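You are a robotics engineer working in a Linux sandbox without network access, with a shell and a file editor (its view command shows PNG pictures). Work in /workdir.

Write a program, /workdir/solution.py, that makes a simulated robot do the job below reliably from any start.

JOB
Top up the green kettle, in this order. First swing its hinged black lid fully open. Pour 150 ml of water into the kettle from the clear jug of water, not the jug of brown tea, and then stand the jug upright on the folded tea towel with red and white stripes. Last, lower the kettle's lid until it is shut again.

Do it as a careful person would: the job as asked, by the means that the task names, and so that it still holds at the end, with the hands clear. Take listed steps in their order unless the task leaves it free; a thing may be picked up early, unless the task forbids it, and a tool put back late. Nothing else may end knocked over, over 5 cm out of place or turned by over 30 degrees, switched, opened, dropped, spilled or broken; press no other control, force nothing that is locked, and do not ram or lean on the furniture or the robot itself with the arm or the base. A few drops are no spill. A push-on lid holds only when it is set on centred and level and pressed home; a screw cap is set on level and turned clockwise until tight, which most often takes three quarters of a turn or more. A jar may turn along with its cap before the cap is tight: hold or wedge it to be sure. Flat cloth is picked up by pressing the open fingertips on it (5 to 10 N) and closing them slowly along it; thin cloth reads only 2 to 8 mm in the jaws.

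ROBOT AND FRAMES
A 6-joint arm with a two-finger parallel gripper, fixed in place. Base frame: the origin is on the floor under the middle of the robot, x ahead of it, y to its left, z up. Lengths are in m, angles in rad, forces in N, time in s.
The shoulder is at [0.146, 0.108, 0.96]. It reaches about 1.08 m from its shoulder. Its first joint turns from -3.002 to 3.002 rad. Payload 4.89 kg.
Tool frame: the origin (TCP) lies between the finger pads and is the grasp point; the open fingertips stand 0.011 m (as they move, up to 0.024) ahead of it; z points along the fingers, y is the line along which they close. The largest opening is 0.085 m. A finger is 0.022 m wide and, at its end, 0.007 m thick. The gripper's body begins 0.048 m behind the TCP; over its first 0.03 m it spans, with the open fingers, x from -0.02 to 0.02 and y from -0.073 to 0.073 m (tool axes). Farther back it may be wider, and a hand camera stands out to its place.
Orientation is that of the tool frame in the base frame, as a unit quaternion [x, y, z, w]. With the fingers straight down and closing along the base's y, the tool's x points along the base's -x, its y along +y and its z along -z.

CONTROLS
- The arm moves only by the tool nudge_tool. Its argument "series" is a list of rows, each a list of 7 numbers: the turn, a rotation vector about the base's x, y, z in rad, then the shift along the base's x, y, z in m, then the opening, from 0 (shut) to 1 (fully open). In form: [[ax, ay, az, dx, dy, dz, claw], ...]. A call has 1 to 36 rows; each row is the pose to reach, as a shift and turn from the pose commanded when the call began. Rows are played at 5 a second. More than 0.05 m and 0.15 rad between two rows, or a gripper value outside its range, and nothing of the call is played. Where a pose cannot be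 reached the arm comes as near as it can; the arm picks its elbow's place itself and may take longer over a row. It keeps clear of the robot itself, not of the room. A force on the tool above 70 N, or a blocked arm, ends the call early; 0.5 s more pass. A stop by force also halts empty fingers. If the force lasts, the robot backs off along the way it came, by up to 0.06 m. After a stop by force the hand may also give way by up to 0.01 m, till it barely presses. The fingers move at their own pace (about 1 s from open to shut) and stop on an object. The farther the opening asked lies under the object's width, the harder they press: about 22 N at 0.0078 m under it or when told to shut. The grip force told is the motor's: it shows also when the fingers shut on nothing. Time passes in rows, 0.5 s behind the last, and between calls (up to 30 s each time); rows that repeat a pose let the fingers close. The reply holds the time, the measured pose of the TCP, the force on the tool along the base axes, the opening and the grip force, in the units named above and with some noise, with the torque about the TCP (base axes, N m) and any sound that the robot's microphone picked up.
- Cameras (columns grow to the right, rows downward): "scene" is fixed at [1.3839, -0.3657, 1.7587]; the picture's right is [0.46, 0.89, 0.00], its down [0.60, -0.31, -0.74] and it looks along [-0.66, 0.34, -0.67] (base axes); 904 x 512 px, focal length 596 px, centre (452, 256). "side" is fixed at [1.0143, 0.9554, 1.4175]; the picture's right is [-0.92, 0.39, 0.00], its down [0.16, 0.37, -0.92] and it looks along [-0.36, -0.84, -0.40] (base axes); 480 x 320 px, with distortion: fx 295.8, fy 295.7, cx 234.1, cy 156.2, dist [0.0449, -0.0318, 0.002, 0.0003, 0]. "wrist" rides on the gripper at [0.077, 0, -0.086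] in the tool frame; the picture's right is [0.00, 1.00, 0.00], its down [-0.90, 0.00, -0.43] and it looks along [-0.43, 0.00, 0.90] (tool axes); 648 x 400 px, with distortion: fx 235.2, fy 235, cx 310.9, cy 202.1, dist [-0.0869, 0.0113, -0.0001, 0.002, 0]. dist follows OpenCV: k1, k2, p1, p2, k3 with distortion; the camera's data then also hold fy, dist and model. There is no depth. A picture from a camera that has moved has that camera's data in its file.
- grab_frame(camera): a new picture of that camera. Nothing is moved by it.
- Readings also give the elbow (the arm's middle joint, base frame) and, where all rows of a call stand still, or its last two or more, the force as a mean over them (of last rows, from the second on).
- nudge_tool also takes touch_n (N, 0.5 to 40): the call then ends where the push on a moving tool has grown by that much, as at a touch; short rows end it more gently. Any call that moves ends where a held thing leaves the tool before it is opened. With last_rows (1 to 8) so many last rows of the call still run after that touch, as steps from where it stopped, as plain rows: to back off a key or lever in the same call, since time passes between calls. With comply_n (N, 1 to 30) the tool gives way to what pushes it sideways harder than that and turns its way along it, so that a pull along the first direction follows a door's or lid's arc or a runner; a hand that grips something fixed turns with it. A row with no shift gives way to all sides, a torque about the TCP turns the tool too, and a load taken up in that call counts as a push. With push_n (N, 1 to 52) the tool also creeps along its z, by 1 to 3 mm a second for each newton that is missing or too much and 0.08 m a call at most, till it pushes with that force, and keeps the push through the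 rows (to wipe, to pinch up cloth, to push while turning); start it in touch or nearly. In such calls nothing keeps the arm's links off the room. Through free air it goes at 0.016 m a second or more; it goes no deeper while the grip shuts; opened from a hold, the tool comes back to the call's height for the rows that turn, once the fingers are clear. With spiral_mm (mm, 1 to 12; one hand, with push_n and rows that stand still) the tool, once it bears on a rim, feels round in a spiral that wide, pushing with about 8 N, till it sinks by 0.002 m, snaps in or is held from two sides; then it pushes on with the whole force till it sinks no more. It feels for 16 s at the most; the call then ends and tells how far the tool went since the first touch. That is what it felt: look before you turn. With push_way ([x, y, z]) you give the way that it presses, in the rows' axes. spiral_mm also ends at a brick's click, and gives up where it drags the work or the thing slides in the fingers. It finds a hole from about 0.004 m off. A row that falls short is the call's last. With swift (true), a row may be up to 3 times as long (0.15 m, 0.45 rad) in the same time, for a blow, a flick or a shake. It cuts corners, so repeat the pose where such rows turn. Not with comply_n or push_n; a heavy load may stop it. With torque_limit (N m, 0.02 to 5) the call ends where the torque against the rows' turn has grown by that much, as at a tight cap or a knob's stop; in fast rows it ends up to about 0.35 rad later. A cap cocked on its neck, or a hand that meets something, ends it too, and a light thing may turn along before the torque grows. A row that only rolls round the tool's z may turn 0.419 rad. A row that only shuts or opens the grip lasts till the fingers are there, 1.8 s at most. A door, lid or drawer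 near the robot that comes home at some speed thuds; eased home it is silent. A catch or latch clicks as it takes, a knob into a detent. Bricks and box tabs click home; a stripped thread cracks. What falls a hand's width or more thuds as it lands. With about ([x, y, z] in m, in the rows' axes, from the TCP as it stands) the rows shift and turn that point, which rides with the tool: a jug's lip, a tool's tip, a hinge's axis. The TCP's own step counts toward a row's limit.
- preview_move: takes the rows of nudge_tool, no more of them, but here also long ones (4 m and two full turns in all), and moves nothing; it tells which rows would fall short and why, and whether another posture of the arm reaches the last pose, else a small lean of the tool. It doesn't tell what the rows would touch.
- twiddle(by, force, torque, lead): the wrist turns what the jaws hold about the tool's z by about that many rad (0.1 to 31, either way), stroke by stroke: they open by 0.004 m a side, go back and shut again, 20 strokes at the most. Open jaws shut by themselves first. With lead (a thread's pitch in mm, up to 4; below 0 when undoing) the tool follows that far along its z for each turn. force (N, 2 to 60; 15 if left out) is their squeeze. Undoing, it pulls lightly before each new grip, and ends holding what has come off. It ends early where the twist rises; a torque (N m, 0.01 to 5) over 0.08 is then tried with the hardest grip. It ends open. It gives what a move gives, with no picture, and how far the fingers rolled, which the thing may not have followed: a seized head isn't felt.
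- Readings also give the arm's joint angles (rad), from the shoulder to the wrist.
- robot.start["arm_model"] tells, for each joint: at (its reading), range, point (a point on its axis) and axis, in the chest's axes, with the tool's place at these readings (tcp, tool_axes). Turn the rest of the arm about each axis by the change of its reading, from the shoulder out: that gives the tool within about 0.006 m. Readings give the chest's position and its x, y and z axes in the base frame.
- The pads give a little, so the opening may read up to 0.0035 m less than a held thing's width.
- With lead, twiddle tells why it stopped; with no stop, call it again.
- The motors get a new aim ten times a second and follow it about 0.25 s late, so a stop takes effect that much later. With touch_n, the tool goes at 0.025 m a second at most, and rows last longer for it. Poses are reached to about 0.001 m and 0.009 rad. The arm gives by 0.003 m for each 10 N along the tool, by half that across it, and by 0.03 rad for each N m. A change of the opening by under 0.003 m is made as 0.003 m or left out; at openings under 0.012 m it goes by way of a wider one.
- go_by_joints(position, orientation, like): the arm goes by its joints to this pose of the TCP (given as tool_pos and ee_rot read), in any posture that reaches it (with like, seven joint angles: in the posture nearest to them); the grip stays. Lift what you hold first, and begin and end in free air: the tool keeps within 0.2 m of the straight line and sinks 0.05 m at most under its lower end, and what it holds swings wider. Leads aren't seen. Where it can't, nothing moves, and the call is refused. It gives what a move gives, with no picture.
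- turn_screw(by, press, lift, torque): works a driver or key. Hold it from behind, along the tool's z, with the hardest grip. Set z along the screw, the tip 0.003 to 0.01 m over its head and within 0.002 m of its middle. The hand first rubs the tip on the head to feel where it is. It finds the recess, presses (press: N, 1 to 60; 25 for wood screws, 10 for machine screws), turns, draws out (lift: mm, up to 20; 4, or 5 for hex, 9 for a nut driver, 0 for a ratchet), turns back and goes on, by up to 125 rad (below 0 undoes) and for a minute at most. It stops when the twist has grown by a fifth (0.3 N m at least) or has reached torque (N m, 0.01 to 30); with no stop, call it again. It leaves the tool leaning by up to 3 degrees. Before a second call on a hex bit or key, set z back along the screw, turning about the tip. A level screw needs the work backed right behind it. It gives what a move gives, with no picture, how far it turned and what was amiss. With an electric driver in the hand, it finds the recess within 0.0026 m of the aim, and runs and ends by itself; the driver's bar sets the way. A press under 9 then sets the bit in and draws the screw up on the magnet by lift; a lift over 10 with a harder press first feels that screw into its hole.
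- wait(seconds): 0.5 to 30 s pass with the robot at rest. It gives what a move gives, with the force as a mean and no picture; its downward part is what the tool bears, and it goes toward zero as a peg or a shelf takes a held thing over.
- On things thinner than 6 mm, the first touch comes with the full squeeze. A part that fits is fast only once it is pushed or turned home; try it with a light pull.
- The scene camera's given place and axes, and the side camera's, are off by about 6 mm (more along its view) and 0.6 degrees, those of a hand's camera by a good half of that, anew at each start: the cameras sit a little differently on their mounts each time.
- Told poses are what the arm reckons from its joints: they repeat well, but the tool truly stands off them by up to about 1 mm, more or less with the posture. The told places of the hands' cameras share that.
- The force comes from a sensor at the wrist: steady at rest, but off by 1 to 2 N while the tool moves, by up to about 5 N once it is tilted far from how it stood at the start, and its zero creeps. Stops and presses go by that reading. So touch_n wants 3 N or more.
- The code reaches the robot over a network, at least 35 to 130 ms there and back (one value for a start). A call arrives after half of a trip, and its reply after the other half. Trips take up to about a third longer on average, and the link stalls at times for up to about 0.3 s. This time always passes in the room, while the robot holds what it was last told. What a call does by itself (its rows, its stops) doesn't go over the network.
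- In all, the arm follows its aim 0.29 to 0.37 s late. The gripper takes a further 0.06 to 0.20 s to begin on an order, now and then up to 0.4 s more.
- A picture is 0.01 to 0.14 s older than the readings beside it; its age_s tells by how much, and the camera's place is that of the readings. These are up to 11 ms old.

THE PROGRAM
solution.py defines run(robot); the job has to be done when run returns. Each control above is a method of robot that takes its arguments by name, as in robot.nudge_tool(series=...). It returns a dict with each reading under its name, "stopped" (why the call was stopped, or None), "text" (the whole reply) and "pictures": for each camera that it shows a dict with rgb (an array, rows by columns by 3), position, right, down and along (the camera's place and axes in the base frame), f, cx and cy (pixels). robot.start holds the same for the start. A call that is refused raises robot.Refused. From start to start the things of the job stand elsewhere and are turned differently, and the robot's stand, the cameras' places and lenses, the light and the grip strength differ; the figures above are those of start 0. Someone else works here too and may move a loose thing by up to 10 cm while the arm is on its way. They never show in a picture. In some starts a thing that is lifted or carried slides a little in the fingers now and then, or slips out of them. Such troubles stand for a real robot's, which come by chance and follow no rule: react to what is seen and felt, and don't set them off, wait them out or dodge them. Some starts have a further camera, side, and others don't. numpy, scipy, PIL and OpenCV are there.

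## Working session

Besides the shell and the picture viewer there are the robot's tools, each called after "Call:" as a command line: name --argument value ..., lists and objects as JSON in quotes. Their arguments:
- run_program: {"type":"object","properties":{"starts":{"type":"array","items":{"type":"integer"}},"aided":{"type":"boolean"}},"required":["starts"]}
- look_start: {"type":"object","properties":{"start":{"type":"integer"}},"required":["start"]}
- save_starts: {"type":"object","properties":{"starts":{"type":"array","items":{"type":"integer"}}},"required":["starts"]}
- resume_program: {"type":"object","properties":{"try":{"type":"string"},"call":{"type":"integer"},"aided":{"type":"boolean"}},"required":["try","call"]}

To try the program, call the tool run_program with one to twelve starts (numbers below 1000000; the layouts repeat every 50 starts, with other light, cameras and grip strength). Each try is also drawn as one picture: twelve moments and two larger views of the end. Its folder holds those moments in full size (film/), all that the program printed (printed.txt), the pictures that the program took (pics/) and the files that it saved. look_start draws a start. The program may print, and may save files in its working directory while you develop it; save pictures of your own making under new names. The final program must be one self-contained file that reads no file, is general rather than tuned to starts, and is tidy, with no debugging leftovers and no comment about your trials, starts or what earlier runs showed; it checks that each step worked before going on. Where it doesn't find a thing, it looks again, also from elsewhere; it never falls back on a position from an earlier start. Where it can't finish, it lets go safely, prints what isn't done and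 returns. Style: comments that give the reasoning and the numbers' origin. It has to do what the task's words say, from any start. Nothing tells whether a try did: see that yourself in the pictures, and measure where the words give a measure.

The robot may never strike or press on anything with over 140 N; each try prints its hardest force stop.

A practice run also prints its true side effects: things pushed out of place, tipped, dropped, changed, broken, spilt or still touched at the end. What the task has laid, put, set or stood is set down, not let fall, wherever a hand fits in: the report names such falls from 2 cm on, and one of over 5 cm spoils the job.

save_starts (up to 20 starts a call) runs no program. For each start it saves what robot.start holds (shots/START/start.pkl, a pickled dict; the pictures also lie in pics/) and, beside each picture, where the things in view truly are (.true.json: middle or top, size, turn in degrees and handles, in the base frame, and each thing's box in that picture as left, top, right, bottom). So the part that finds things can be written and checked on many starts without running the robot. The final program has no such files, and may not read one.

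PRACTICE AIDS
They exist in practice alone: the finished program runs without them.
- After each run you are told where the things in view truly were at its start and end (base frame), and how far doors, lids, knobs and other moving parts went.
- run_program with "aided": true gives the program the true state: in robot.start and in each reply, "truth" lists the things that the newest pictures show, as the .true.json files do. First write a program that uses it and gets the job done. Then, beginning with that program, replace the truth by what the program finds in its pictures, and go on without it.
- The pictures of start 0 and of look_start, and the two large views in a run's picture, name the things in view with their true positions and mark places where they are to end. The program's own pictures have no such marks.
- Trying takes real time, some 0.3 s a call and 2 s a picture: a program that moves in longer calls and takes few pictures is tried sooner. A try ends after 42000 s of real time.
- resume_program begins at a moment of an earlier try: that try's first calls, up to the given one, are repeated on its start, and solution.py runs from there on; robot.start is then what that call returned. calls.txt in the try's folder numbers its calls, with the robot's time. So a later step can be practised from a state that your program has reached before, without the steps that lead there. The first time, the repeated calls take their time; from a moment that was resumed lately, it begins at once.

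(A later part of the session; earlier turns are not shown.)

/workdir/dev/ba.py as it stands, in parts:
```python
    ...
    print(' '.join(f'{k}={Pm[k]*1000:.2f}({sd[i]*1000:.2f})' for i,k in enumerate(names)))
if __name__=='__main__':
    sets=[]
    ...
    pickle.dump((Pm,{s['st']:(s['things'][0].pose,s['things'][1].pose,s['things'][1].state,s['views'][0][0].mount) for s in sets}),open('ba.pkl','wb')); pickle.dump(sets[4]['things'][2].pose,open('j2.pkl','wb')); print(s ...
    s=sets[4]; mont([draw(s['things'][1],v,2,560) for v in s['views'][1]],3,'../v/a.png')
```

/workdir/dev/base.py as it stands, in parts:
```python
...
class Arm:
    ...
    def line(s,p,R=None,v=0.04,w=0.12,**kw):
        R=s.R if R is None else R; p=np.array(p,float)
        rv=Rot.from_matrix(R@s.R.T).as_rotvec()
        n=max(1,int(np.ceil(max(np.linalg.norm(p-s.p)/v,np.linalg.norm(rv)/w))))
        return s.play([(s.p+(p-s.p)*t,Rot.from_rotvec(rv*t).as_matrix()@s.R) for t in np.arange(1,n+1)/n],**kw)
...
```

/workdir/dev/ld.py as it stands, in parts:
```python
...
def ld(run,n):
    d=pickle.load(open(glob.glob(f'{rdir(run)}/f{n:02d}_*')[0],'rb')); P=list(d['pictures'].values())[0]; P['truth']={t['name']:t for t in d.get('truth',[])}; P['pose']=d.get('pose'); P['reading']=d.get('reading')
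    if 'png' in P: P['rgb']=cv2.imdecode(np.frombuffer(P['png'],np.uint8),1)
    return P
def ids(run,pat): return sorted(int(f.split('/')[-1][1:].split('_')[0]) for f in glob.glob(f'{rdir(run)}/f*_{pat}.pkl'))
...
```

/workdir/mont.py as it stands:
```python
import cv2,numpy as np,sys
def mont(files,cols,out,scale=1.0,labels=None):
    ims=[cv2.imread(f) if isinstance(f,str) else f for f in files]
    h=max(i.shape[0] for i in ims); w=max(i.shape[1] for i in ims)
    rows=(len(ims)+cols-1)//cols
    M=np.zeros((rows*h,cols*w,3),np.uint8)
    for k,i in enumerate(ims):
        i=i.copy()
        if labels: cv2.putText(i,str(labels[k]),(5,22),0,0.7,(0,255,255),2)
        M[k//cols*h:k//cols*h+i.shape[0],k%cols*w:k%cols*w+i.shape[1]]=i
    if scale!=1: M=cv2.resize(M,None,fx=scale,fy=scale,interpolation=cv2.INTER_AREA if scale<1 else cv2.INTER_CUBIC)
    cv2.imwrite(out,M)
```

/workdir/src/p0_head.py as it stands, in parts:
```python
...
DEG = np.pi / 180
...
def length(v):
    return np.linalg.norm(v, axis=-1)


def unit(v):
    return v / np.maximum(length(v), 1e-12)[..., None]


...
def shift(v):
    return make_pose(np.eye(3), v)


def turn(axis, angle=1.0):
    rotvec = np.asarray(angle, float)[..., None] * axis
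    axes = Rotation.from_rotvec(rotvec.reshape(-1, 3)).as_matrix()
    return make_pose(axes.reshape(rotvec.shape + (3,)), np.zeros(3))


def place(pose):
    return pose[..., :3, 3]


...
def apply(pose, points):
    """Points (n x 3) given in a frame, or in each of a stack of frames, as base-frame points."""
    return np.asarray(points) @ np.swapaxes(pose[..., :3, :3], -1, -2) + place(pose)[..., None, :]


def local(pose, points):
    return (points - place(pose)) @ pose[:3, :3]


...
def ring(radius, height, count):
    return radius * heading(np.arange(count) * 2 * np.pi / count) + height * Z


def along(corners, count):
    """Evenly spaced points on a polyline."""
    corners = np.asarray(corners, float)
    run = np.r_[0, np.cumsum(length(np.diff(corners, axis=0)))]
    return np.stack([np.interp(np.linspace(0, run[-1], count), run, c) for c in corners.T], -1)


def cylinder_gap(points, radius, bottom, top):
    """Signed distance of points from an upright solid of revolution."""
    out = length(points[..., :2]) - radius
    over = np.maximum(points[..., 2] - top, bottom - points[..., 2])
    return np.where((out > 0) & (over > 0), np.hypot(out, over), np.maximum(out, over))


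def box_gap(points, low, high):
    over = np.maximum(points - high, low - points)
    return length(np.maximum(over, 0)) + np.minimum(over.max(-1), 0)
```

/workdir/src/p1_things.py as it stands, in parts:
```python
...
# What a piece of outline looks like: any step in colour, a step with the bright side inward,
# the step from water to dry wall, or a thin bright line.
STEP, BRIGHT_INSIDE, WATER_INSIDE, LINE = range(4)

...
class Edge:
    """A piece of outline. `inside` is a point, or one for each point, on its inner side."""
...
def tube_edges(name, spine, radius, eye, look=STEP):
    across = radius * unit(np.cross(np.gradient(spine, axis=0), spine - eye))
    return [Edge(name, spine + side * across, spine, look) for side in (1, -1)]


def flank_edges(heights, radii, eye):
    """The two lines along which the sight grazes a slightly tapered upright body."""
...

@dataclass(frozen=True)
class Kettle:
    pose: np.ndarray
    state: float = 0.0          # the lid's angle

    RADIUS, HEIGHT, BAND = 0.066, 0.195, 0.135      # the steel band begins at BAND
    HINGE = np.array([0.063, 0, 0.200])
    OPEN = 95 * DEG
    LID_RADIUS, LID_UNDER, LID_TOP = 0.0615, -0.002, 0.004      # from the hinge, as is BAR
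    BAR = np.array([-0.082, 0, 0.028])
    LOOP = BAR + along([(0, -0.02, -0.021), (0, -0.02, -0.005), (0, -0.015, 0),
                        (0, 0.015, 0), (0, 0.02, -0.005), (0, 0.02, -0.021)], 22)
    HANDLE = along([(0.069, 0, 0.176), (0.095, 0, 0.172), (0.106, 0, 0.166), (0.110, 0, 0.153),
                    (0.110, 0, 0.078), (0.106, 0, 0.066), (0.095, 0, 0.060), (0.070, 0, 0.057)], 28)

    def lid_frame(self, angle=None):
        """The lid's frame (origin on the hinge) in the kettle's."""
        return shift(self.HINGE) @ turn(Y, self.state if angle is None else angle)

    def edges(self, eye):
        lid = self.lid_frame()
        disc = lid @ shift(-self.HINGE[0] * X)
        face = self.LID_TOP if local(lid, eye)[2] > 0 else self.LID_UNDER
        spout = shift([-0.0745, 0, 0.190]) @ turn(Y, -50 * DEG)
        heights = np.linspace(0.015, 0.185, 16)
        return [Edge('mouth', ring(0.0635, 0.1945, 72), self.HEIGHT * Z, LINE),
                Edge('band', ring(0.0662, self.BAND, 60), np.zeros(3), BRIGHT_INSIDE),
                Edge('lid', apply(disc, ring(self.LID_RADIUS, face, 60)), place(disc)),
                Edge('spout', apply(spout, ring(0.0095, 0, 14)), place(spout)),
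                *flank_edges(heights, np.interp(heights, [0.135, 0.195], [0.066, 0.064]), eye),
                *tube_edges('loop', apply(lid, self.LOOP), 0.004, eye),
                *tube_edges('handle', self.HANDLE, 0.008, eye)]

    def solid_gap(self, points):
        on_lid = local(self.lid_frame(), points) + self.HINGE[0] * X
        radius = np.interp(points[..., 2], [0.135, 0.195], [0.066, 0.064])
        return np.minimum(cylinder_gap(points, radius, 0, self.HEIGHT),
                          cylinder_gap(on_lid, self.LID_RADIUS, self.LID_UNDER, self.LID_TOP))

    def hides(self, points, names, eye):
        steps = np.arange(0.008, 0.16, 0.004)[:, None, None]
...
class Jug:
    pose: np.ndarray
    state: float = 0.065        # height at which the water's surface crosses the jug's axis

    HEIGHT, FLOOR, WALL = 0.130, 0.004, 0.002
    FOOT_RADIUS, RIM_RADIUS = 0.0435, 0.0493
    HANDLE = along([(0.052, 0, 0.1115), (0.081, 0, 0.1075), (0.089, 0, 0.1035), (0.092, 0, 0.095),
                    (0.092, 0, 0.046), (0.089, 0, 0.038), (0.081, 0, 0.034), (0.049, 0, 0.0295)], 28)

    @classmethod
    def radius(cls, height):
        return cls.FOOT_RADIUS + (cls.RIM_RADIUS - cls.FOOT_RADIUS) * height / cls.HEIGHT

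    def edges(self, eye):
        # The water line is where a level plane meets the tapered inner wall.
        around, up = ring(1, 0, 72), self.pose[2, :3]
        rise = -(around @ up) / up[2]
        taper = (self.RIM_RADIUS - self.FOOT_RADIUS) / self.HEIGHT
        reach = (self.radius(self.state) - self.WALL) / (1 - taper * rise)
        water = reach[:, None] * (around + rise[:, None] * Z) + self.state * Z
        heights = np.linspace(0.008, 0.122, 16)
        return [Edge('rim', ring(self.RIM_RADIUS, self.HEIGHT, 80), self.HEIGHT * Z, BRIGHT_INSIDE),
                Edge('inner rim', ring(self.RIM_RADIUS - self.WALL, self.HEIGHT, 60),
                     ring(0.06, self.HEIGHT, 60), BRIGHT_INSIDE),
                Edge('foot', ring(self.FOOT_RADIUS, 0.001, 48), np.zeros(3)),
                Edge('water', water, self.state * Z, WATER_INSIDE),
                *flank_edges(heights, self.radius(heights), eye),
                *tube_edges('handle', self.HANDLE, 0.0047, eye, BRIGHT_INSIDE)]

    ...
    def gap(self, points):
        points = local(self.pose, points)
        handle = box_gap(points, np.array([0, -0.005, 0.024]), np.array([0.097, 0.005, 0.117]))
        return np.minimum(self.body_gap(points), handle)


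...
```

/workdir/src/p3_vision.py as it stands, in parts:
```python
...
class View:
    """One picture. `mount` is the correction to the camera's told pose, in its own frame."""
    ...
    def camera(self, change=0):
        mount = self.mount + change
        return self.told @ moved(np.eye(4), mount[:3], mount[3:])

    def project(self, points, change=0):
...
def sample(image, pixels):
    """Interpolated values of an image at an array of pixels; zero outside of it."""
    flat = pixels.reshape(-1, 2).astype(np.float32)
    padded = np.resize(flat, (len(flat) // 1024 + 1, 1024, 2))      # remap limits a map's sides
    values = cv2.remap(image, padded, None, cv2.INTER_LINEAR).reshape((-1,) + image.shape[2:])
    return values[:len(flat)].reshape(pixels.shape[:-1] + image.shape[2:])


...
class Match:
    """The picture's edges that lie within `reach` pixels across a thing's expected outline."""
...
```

View /workdir/v/b.png

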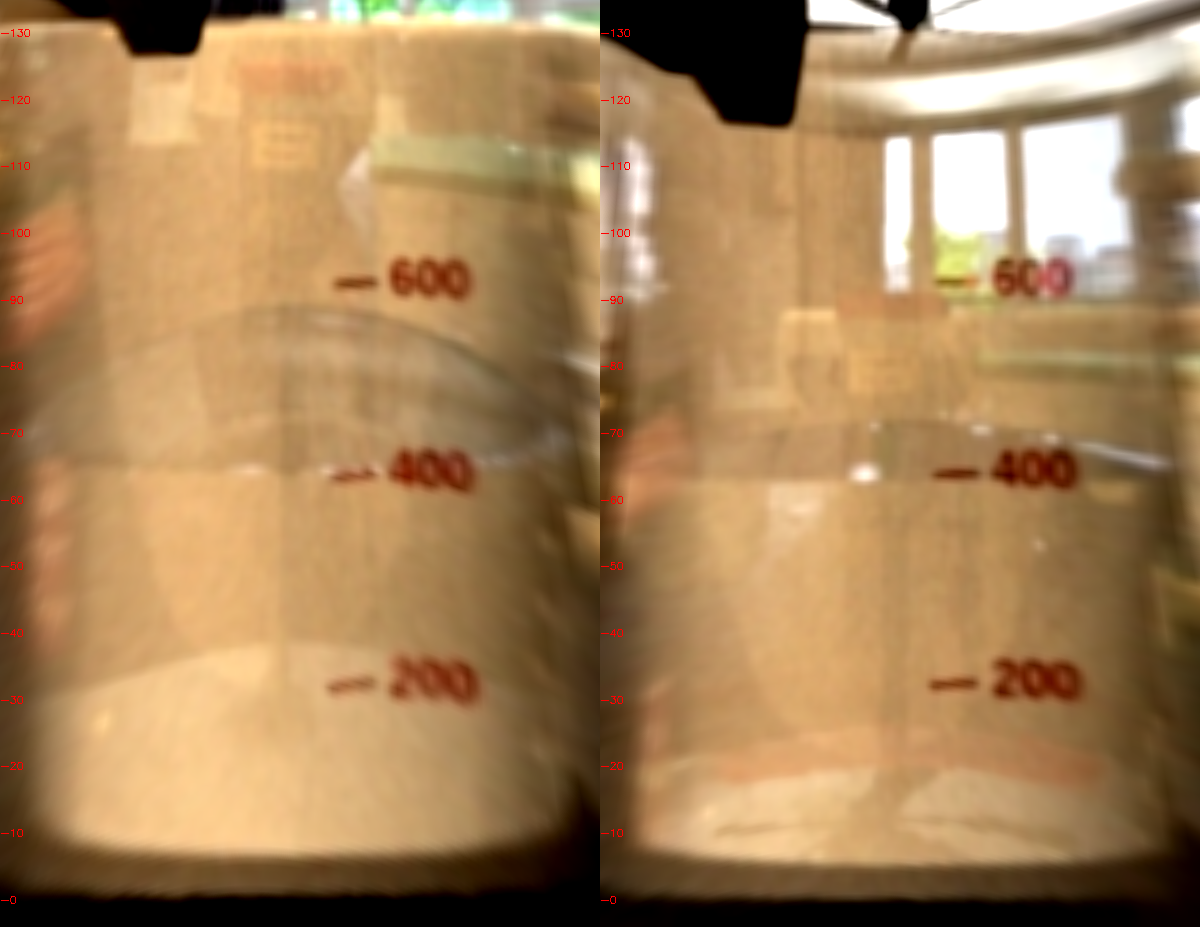

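```bash
cd /workdir && python - <<'E'
s=open('src/p1_things.py').read()
a=s.index("@dataclass(frozen=True)\nclass Kettle"); 
new='''@dataclass(frozen=True)
class Kettle:
    pose: np.ndarray
    state: float = 0.0          # the lid's angle

    RADIUS, MOUTH_RADIUS = 0.066, 0.063
    HEIGHT, BAND = 0.195, 0.135                     # the steel band begins at BAND
    HINGE, OPEN = np.array([0.063, 0, 0.200]), 95 * DEG
    LID_RADIUS, LID_UNDER, LID_TOP = 0.062, -0.003, 0.002       # from the hinge, as is BAR
    BAR = np.array([-0.083, 0, 0.028])              # the middle of the lid's loop handle
    LOOP = BAR + along([(0, -0.022, -0.019), (0, -0.022, -0.0045), (0, -0.0175, 0),
                        (0, 0.0175, 0), (0, 0.022, -0.0045), (0, 0.022, -0.019)], 22)
    HANDLE = along([(0.071, 0, 0.178), (0.091, 0, 0.176), (0.102, 0, 0.170), (0.1065, 0, 0.157),
                    (0.1065, 0, 0.085), (0.102, 0, 0.073), (0.091, 0, 0.067), (0.072, 0, 0.062)], 28)

    @classmethod
    def radius(cls, height):
        return np.interp(height, [cls.BAND, cls.HEIGHT], [cls.RADIUS, cls.MOUTH_RADIUS])

    def lid_frame(self, angle=None):
        """The lid's frame (origin on the hinge) in the kettle's."""
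        return shift(self.HINGE) @ turn(Y, self.state if angle is None else angle)

    def edges(self, eye):
        lid = self.lid_frame()
        disc = lid @ shift(-self.HINGE[0] * X)
        face = self.LID_TOP - 0.0008 if local(lid, eye)[2] > 0 else self.LID_UNDER + 0.0008
        spout = shift([-0.078, 0, 0.193]) @ turn(Y, -47 * DEG)
        heights = np.linspace(0.015, 0.185, 16)
        return [Edge('mouth', ring(0.0623, self.HEIGHT, 72), self.HEIGHT * Z, LINE),
                Edge('band', ring(0.0658, self.BAND, 60), ring(0.0658, 0, 60), BRIGHT_INSIDE),
                Edge('foot', ring(self.RADIUS, 0.003, 48), ring(self.RADIUS, 0.1, 48), BRIGHT_INSIDE),
                Edge('lid', apply(disc, ring(self.LID_RADIUS, face, 60)), place(disc)),
                Edge('spout', apply(spout, ring(0.0105, 0, 14)), place(spout)),
                *flank_edges(heights, self.radius(heights), eye),
                *tube_edges('loop', apply(lid, self.LOOP), 0.004, eye),
                *tube_edges('handle', self.HANDLE, 0.0086, eye)]

    def solid_gap(self, points):
        on_lid = local(self.lid_frame(), points) + self.HINGE[0] * X
        return np.minimum(cylinder_gap(points, self.radius(points[..., 2]), 0, self.HEIGHT),
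                          cylinder_gap(on_lid, self.LID_RADIUS, self.LID_UNDER, self.LID_TOP))

    def hides(self, points, names, eye):
        steps = np.arange(0.008, 0.16, 0.003)[:, None, None]
        return (self.solid_gap(points + steps * unit(eye - points)) < -0.0008).any(0)

    def gap(self, points):
        """Distance of base-frame points from the kettle."""
        points = local(self.pose, points)
        loop = box_gap(local(self.lid_frame(), points) - self.BAR,
                       np.array([-0.004, -0.026, -0.026]), np.array([0.004, 0.026, 0.004]))
        handle = box_gap(points, np.array([0, -0.009, 0.05]), np.array([0.115, 0.009, 0.186]))
        spout = length(points - [-0.075, 0, 0.190]) - 0.012
        return np.minimum.reduce([self.solid_gap(points), loop, handle, spout])


@dataclass(frozen=True)
class Jug:
    pose: np.ndarray
    state: float = 0.065        # height at which the water's surface crosses the jug's axis

    HEIGHT, FLOOR, WALL = 0.130, 0.004, 0.003
    FOOT_RADIUS, RIM_RADIUS = 0.0428, 0.0519
    HANDLE = along([(0.054, 0, 0.1146), (0.076, 0, 0.112), (0.084, 0, 0.108), (0.087, 0, 0.0995),
                    (0.087, 0, 0.050), (0.084, 0, 0.042), (0.076, 0, 0.038), (0.051, 0, 0.033)], 28)
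'''
b=s.index("\n    @classmethod\n    def radius(cls, height):\n        return cls.FOOT_RADIUS")
s=s[:a]+new+s[b:]
s=s.replace("np.array([0, -0.005, 0.024]), np.array([0.097, 0.005, 0.117])","np.array([0, -0.005, 0.028]), np.array([0.092, 0.005, 0.12])")
s=s.replace("Edge('water', water, self.state * Z, WATER_INSIDE)","Edge('water', water, self.state * Z, TINT)")
s=s.replace("# the step from water to dry wall, or a thin bright line.\nSTEP, BRIGHT_INSIDE, WATER_INSIDE, LINE","# a step in tint as from water to dry wall, or a thin bright line.\nSTEP, BRIGHT_INSIDE, TINT, LINE")
open('src/p1_things.py','w').write(s)
for f in ('dev/tv.py','dev/devhook.py'):
    s=open(f).read().replace('0.0235','0.0207'); open(f,'w').write(s)
E
cd dev; cat > w1.py <<'E'
from tv import *
Pm,R=pickle.load(open('ba.pkl','rb'))
import matplotlib; matplotlib.use('Agg'); import matplotlib.pyplot as plt
fig,ax=plt.subplots(4,5,figsize=(18,12))
for c,st in enumerate((1,8,16,17,6)):
    kp,jp,lev,mt=R[st]; r=(12,st)
    V=[View(ld(r,i),.085,mt) for i in ids(r,'runj')] if st!=6 else [View(ld(r,i),.03,mt) for r in (6,7) for i in (2,3)]
    C=[]
    for v in V:
        j=Jug(jp,lev); m=Match(j,v,3,['water']); eye=local(jp,place(v.camera())); pts=np.concatenate([e.points for e in j.edges(eye)])[m.used]
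        top=pts+(eye-pts)*((.13-pts[:,2])/(eye[2]-pts[:,2]))[:,None]; direct=length(top[:,:2])<.04
        a=np.arange(-6,6.1,.5); C.append(sample(v.rgb,m.pixels[direct][:,None]+a[:,None]*m.normals[direct][:,None]))
    C=np.concatenate(C)
    for p in C[::len(C)//14]: ax[0,c].plot(a,p.mean(1)); ax[1,c].plot(a,(p[:,1]-(p[:,0]+p[:,2])/2)/p.mean(1)); ax[2,c].plot(a,(p[:,1]-p[:,0])/p.mean(1))
    L=np.log(C); i,o=L[:,4:9].mean(1),L[:,-9:-4].mean(1)
    ax[3,c].plot(i[:,0]-i[:,1],i[:,2]-i[:,1],'b.',o[:,0]-o[:,1],o[:,2]-o[:,1],'r.',ms=3)
plt.tight_layout(); plt.savefig('../v/a.png',dpi=90)
E
python w1.py
```

```text
Traceback (most recent call last):
  File "/workdir/dev/w1.py", line 3, in <module>
    import matplotlib; matplotlib.use('Agg'); import matplotlib.pyplot as plt
    ^^^^^^^^^^^^^^^^^
ModuleNotFoundError: No module named 'matplotlib'
```

View /workdir/v/a.png

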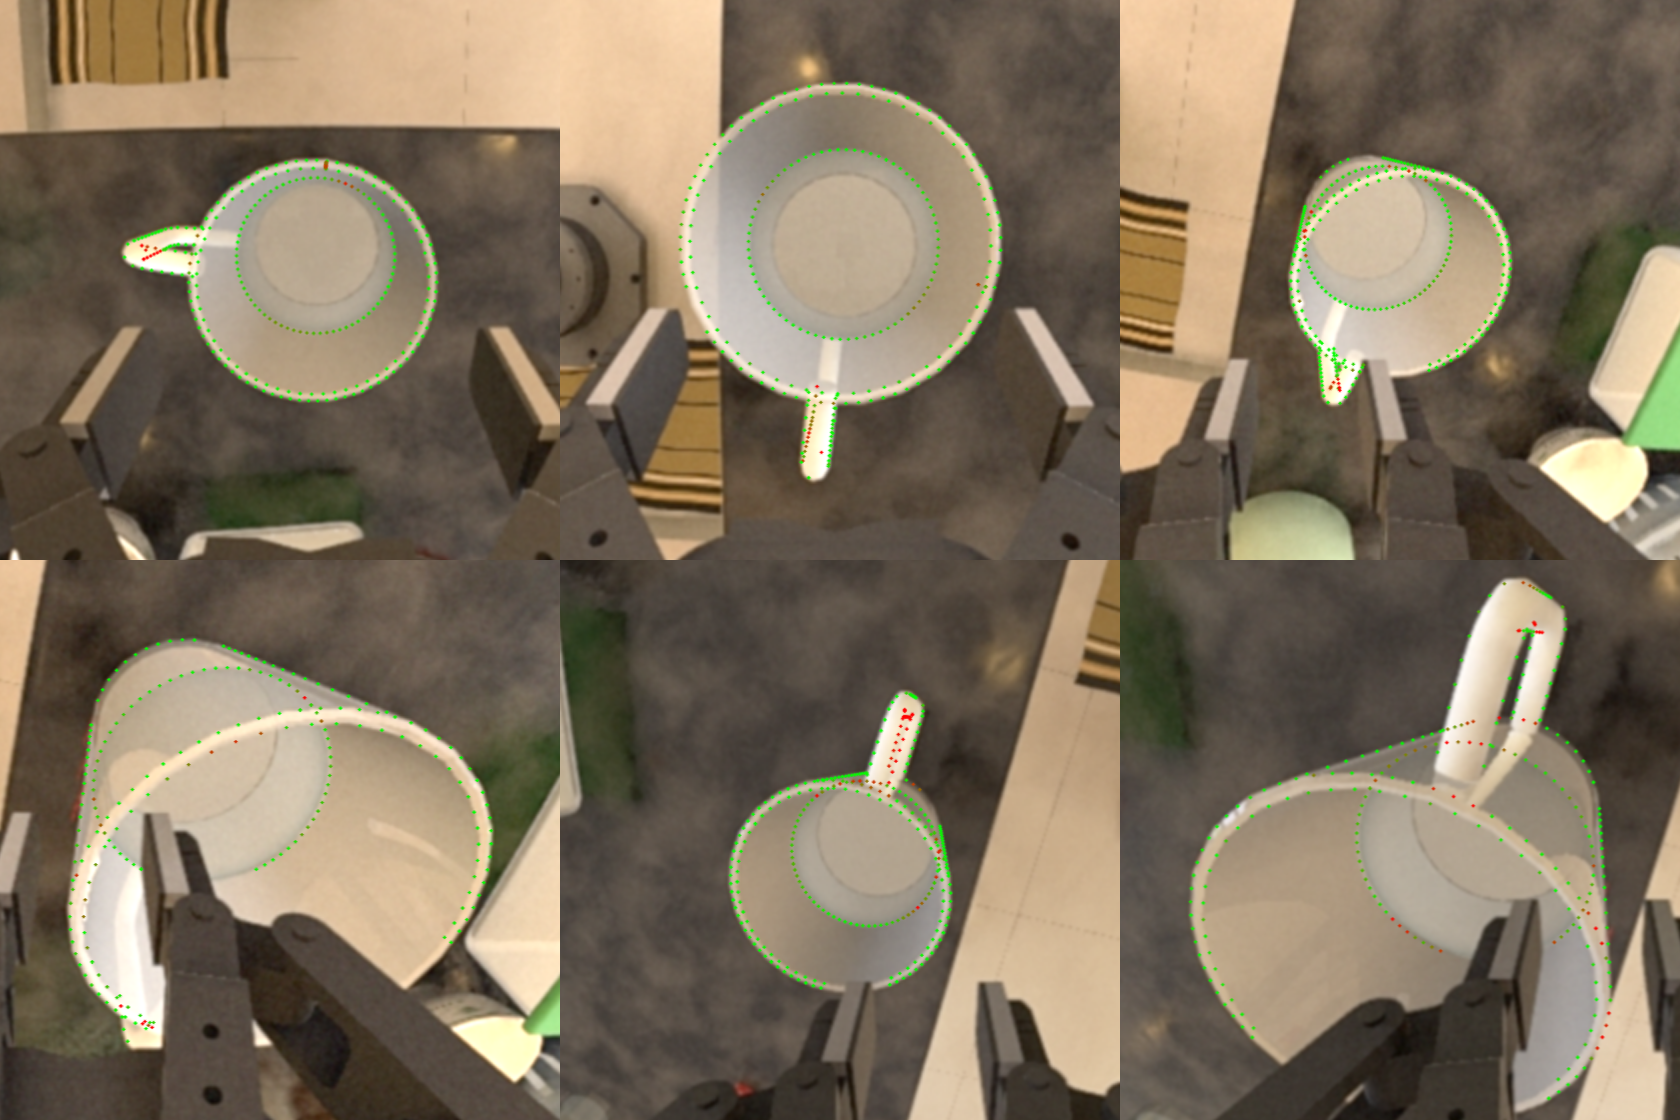

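```bash
cd /workdir/dev && cat >> ld.py <<'E'
COL=[(200,60,0),(0,0,220),(0,150,0),(180,0,180),(0,150,200),(120,120,0),(60,60,60)]
def plot(series,title='',w=340,h=260,dots=False):
    im=np.full((h,w,3),255,np.uint8); xs=np.concatenate([s[0] for s in series]); ys=np.concatenate([s[1] for s in series])
    x0,x1,y0,y1=xs.min(),xs.max(),ys.min(),ys.max()
    for k,(x,y) in enumerate(series):
        p=np.stack([40+(np.array(x)-x0)/(x1-x0+1e-12)*(w-50),h-20-(np.array(y)-y0)/(y1-y0+1e-12)*(h-40)],-1).round().astype(np.int32)
        if dots:
            for q in p: cv2.circle(im,tuple(map(int,q)),int(dots),COL[k%7],-1)
        else: cv2.polylines(im,[p],False,COL[k%7],1,cv2.LINE_AA)
    for f in np.linspace(0,1,5):
        cv2.putText(im,f'{x0+f*(x1-x0):.3g}',(int(25+f*(w-60)),h-5),0,.35,(0,0,0),1); cv2.putText(im,f'{y0+f*(y1-y0):.3g}',(0,int(h-18-f*(h-40))),0,.35,(0,0,0),1)
    cv2.putText(im,title,(50,12),0,.45,(0,0,0),1); return im
E
python - <<'E'
s=open('w1.py').read()
s=s.replace("import matplotlib; matplotlib.use('Agg'); import matplotlib.pyplot as plt\nfig,ax=plt.subplots(4,5,figsize=(18,12))","ims=[]")
a=s.index("    for p in C[::")
s=s[:a]+"""    Q=C[::len(C)//12]; L=np.log(C); i,o=L[:,4:9].mean(1),L[:,-9:-4].mean(1)
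    ims+=[plot([(a,p.mean(1)) for p in Q],f'{st} lum'),plot([(a,(p[:,1]-(p[:,0]+p[:,2])/2)/p.mean(1)) for p in Q],'green'),plot([(a,(p[:,1]-p[:,0])/p.mean(1)) for p in Q],'g-r'),plot([(i[:,0]-i[:,1],i[:,2]-i[:,1]),(o[:,0]-o[:,1],o[:,2]-o[:,1])],'r/g,b/g',dots=1)]
mont(ims,4,'../v/a.png')
"""
open('w1.py','w').write(s)
E
python w1.py
```

```text
(no output)
```

View /workdir/v/a.png

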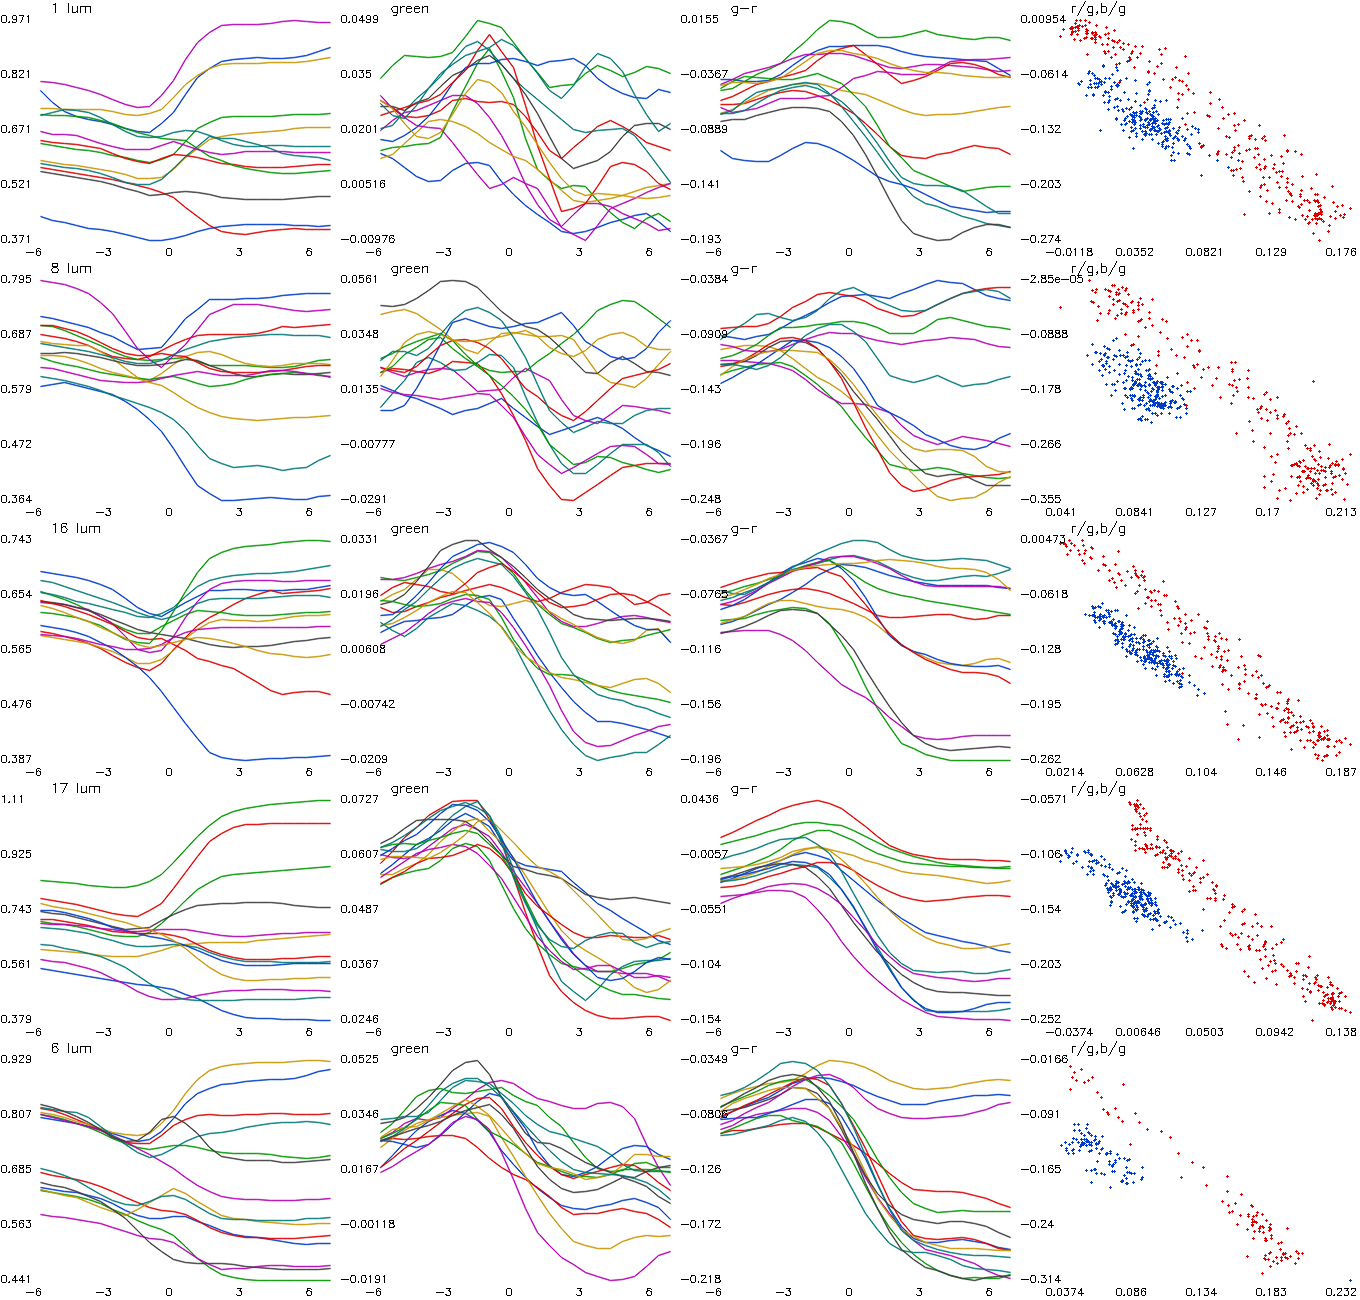

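```bash
cd /workdir && cat > src/p2_water.py <<'E'
# ---------------------------------------------------------------------------------------------
# The water in the jug
# ---------------------------------------------------------------------------------------------

def volume(level, tilt=0.0):
    """What the tilted jug holds below a surface that crosses its axis at this height."""
    heights, layer = np.linspace(Jug.FLOOR, Jug.HEIGHT, 250, endpoint=False, retstep=True)
    radii = Jug.radius(heights + layer / 2) - Jug.WALL
    chord = np.clip((level - heights - layer / 2) / (radii * max(np.tan(tilt), 0.02)), -1, 1)
    return 1e6 * layer * (radii ** 2 * (np.arccos(-chord) + chord * np.sqrt(1 - chord ** 2))).sum()


def capacity(tilt):
    return volume(Jug.HEIGHT - (Jug.RIM_RADIUS - Jug.WALL) * np.tan(tilt), tilt)


def brim_tilt(water):
    """The tilt at which this much water stands at the lip."""
    return brentq(lambda tilt: capacity(tilt) - np.clip(water, 5, 750), 0, 89.5 * DEG)


E
cd dev; cat > w2.py <<'E'
from tv import *
Pm,R=pickle.load(open('ba.pkl','rb'))
LV=np.arange(0.012,0.11,0.0005)
def scan(j,v,mode):
    eye=local(j.pose,place(v.camera())); out=[]
    tint=np.log(v.rgb+0.02)@np.float32([-1.6,2.6,-1])
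    for l in LV:
        e=[e for e in replace(j,state=l).edges(eye) if e.name=='water'][0]; p=e.points
        top=length((p+(eye-p)*((.13-p[:,2])/(eye[2]-p[:,2]))[:,None])[:,:2])
        px=v.project(apply(j.pose,p)); t=unit(np.roll(px,-1,0)-np.roll(px,1,0)); n=t[:,::-1]*[1,-1]; n*=np.sign((n*(px-px.mean(0))).sum(1))[:,None]
        a=np.array([-3,-2,-1,1,2,3.])[:,None,None]; q=px+a*n
        ok=(sample(v.free,q).min(0)>.99)&((top<.044) if mode==0 else (abs(top-.05)>.006))
        q=q+np.array([-1.2,0,1.2])[:,None,None,None]*t
        s=sample(tint,q).mean(0); d=np.clip(s[:3].mean(0)-s[3:].mean(0),-.1,.1)
        out.append((d[ok].sum()/(ok.sum()+8),ok.sum()))
    return np.array(out)
def peak(s):
    i=s.argmax(); w=np.maximum(s-0.6*s[i],0)*(abs(LV-LV[i])<.008); return (w*LV).sum()/w.sum()
if __name__=='__main__':
  print([ (t,round(capacity(t*DEG))) for t in range(40,80,3)],volume(.0628),brim_tilt(volume(.0628))/DEG)
  ims=[]
  for c,st in enumerate((1,8,16,17,6)):
    kp,jp,lev,mt=R[st]; r=(12,st)
    V=[View(ld(r,i),.085,mt) for i in ids(r,'runj')] if st!=6 else [View(ld(r,i),.03,mt) for r in (6,7) for i in (2,3)]
    el=lambda v:np.arctan2(local(jp,place(v.camera()))[2]-.09,length(local(jp,place(v.camera()))[:2]))/DEG
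    V.sort(key=el); print(st,lev,volume(lev),[round(el(v)) for v in V])
    for mode in (0,1):
        Ss=[scan(Jug(jp),v,mode) for v in V]; print('  ',np.array([peak(s[:,0])-lev for s in Ss]).round(4)*1000)
        ims.append(plot([(LV*1000,s[:,0]) for s in Ss],f'{st} {mode}',400))
  mont(ims,4,'../v/a.png')
E
python w2.py
```

```text
[(40, 503), (43, 475), (46, 444), (49, 410), (52, 373), (55, 332), (58, 287), (61, 244), (64, 202), (67, 162), (70, 126), (73, 92), (76, 63), (79, 37)] 328.2430569964374 55.224479080801075
1 0.08073989550654423 441.55369457533556 [35, 39, 44, 55, 59, 70, 80, 88]
   [1.6 1.2 0.5 0.5 1.1 0.6 1.  1.1]
   [1.2 0.8 0.5 0.2 1.1 0.6 1.  1.1]
8 0.0649697573024036 341.62035074225236 [36, 41, 46, 56, 60, 71, 80, 88]
   [6.9 0.3 0.3 0.1 0.7 1.  1.  1.6]
   [ 0.7  0.7 -0.4  0.1  0.6  1.   1.   1.6]
16 0.06979660224289436 371.66963635584136 [36, 41, 46, 55, 61, 69, 81, 88]
   [33.5  0.3  0.5  0.8  1.8  0.5  1.1  2.3]
   [1.  0.5 0.6 0.6 1.7 0.5 1.1 2.3]
17 0.0751743603320989 405.73846046749054 [35, 41, 46, 53, 59, 70, 80, 87]
   [ 1.2  0.2 -0.   0.5  0.4  0.4  0.6  1.2]
   [ 0.3  0.2 -0.   0.4  1.1  0.4  0.6  1.2]
6 0.06277746296595273 328.1112002382031 [53, 54, 69, 69]
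   [-0.5 -0.3  0.8  1.4]
   [-0.4 -0.3  0.7  1.4]
```

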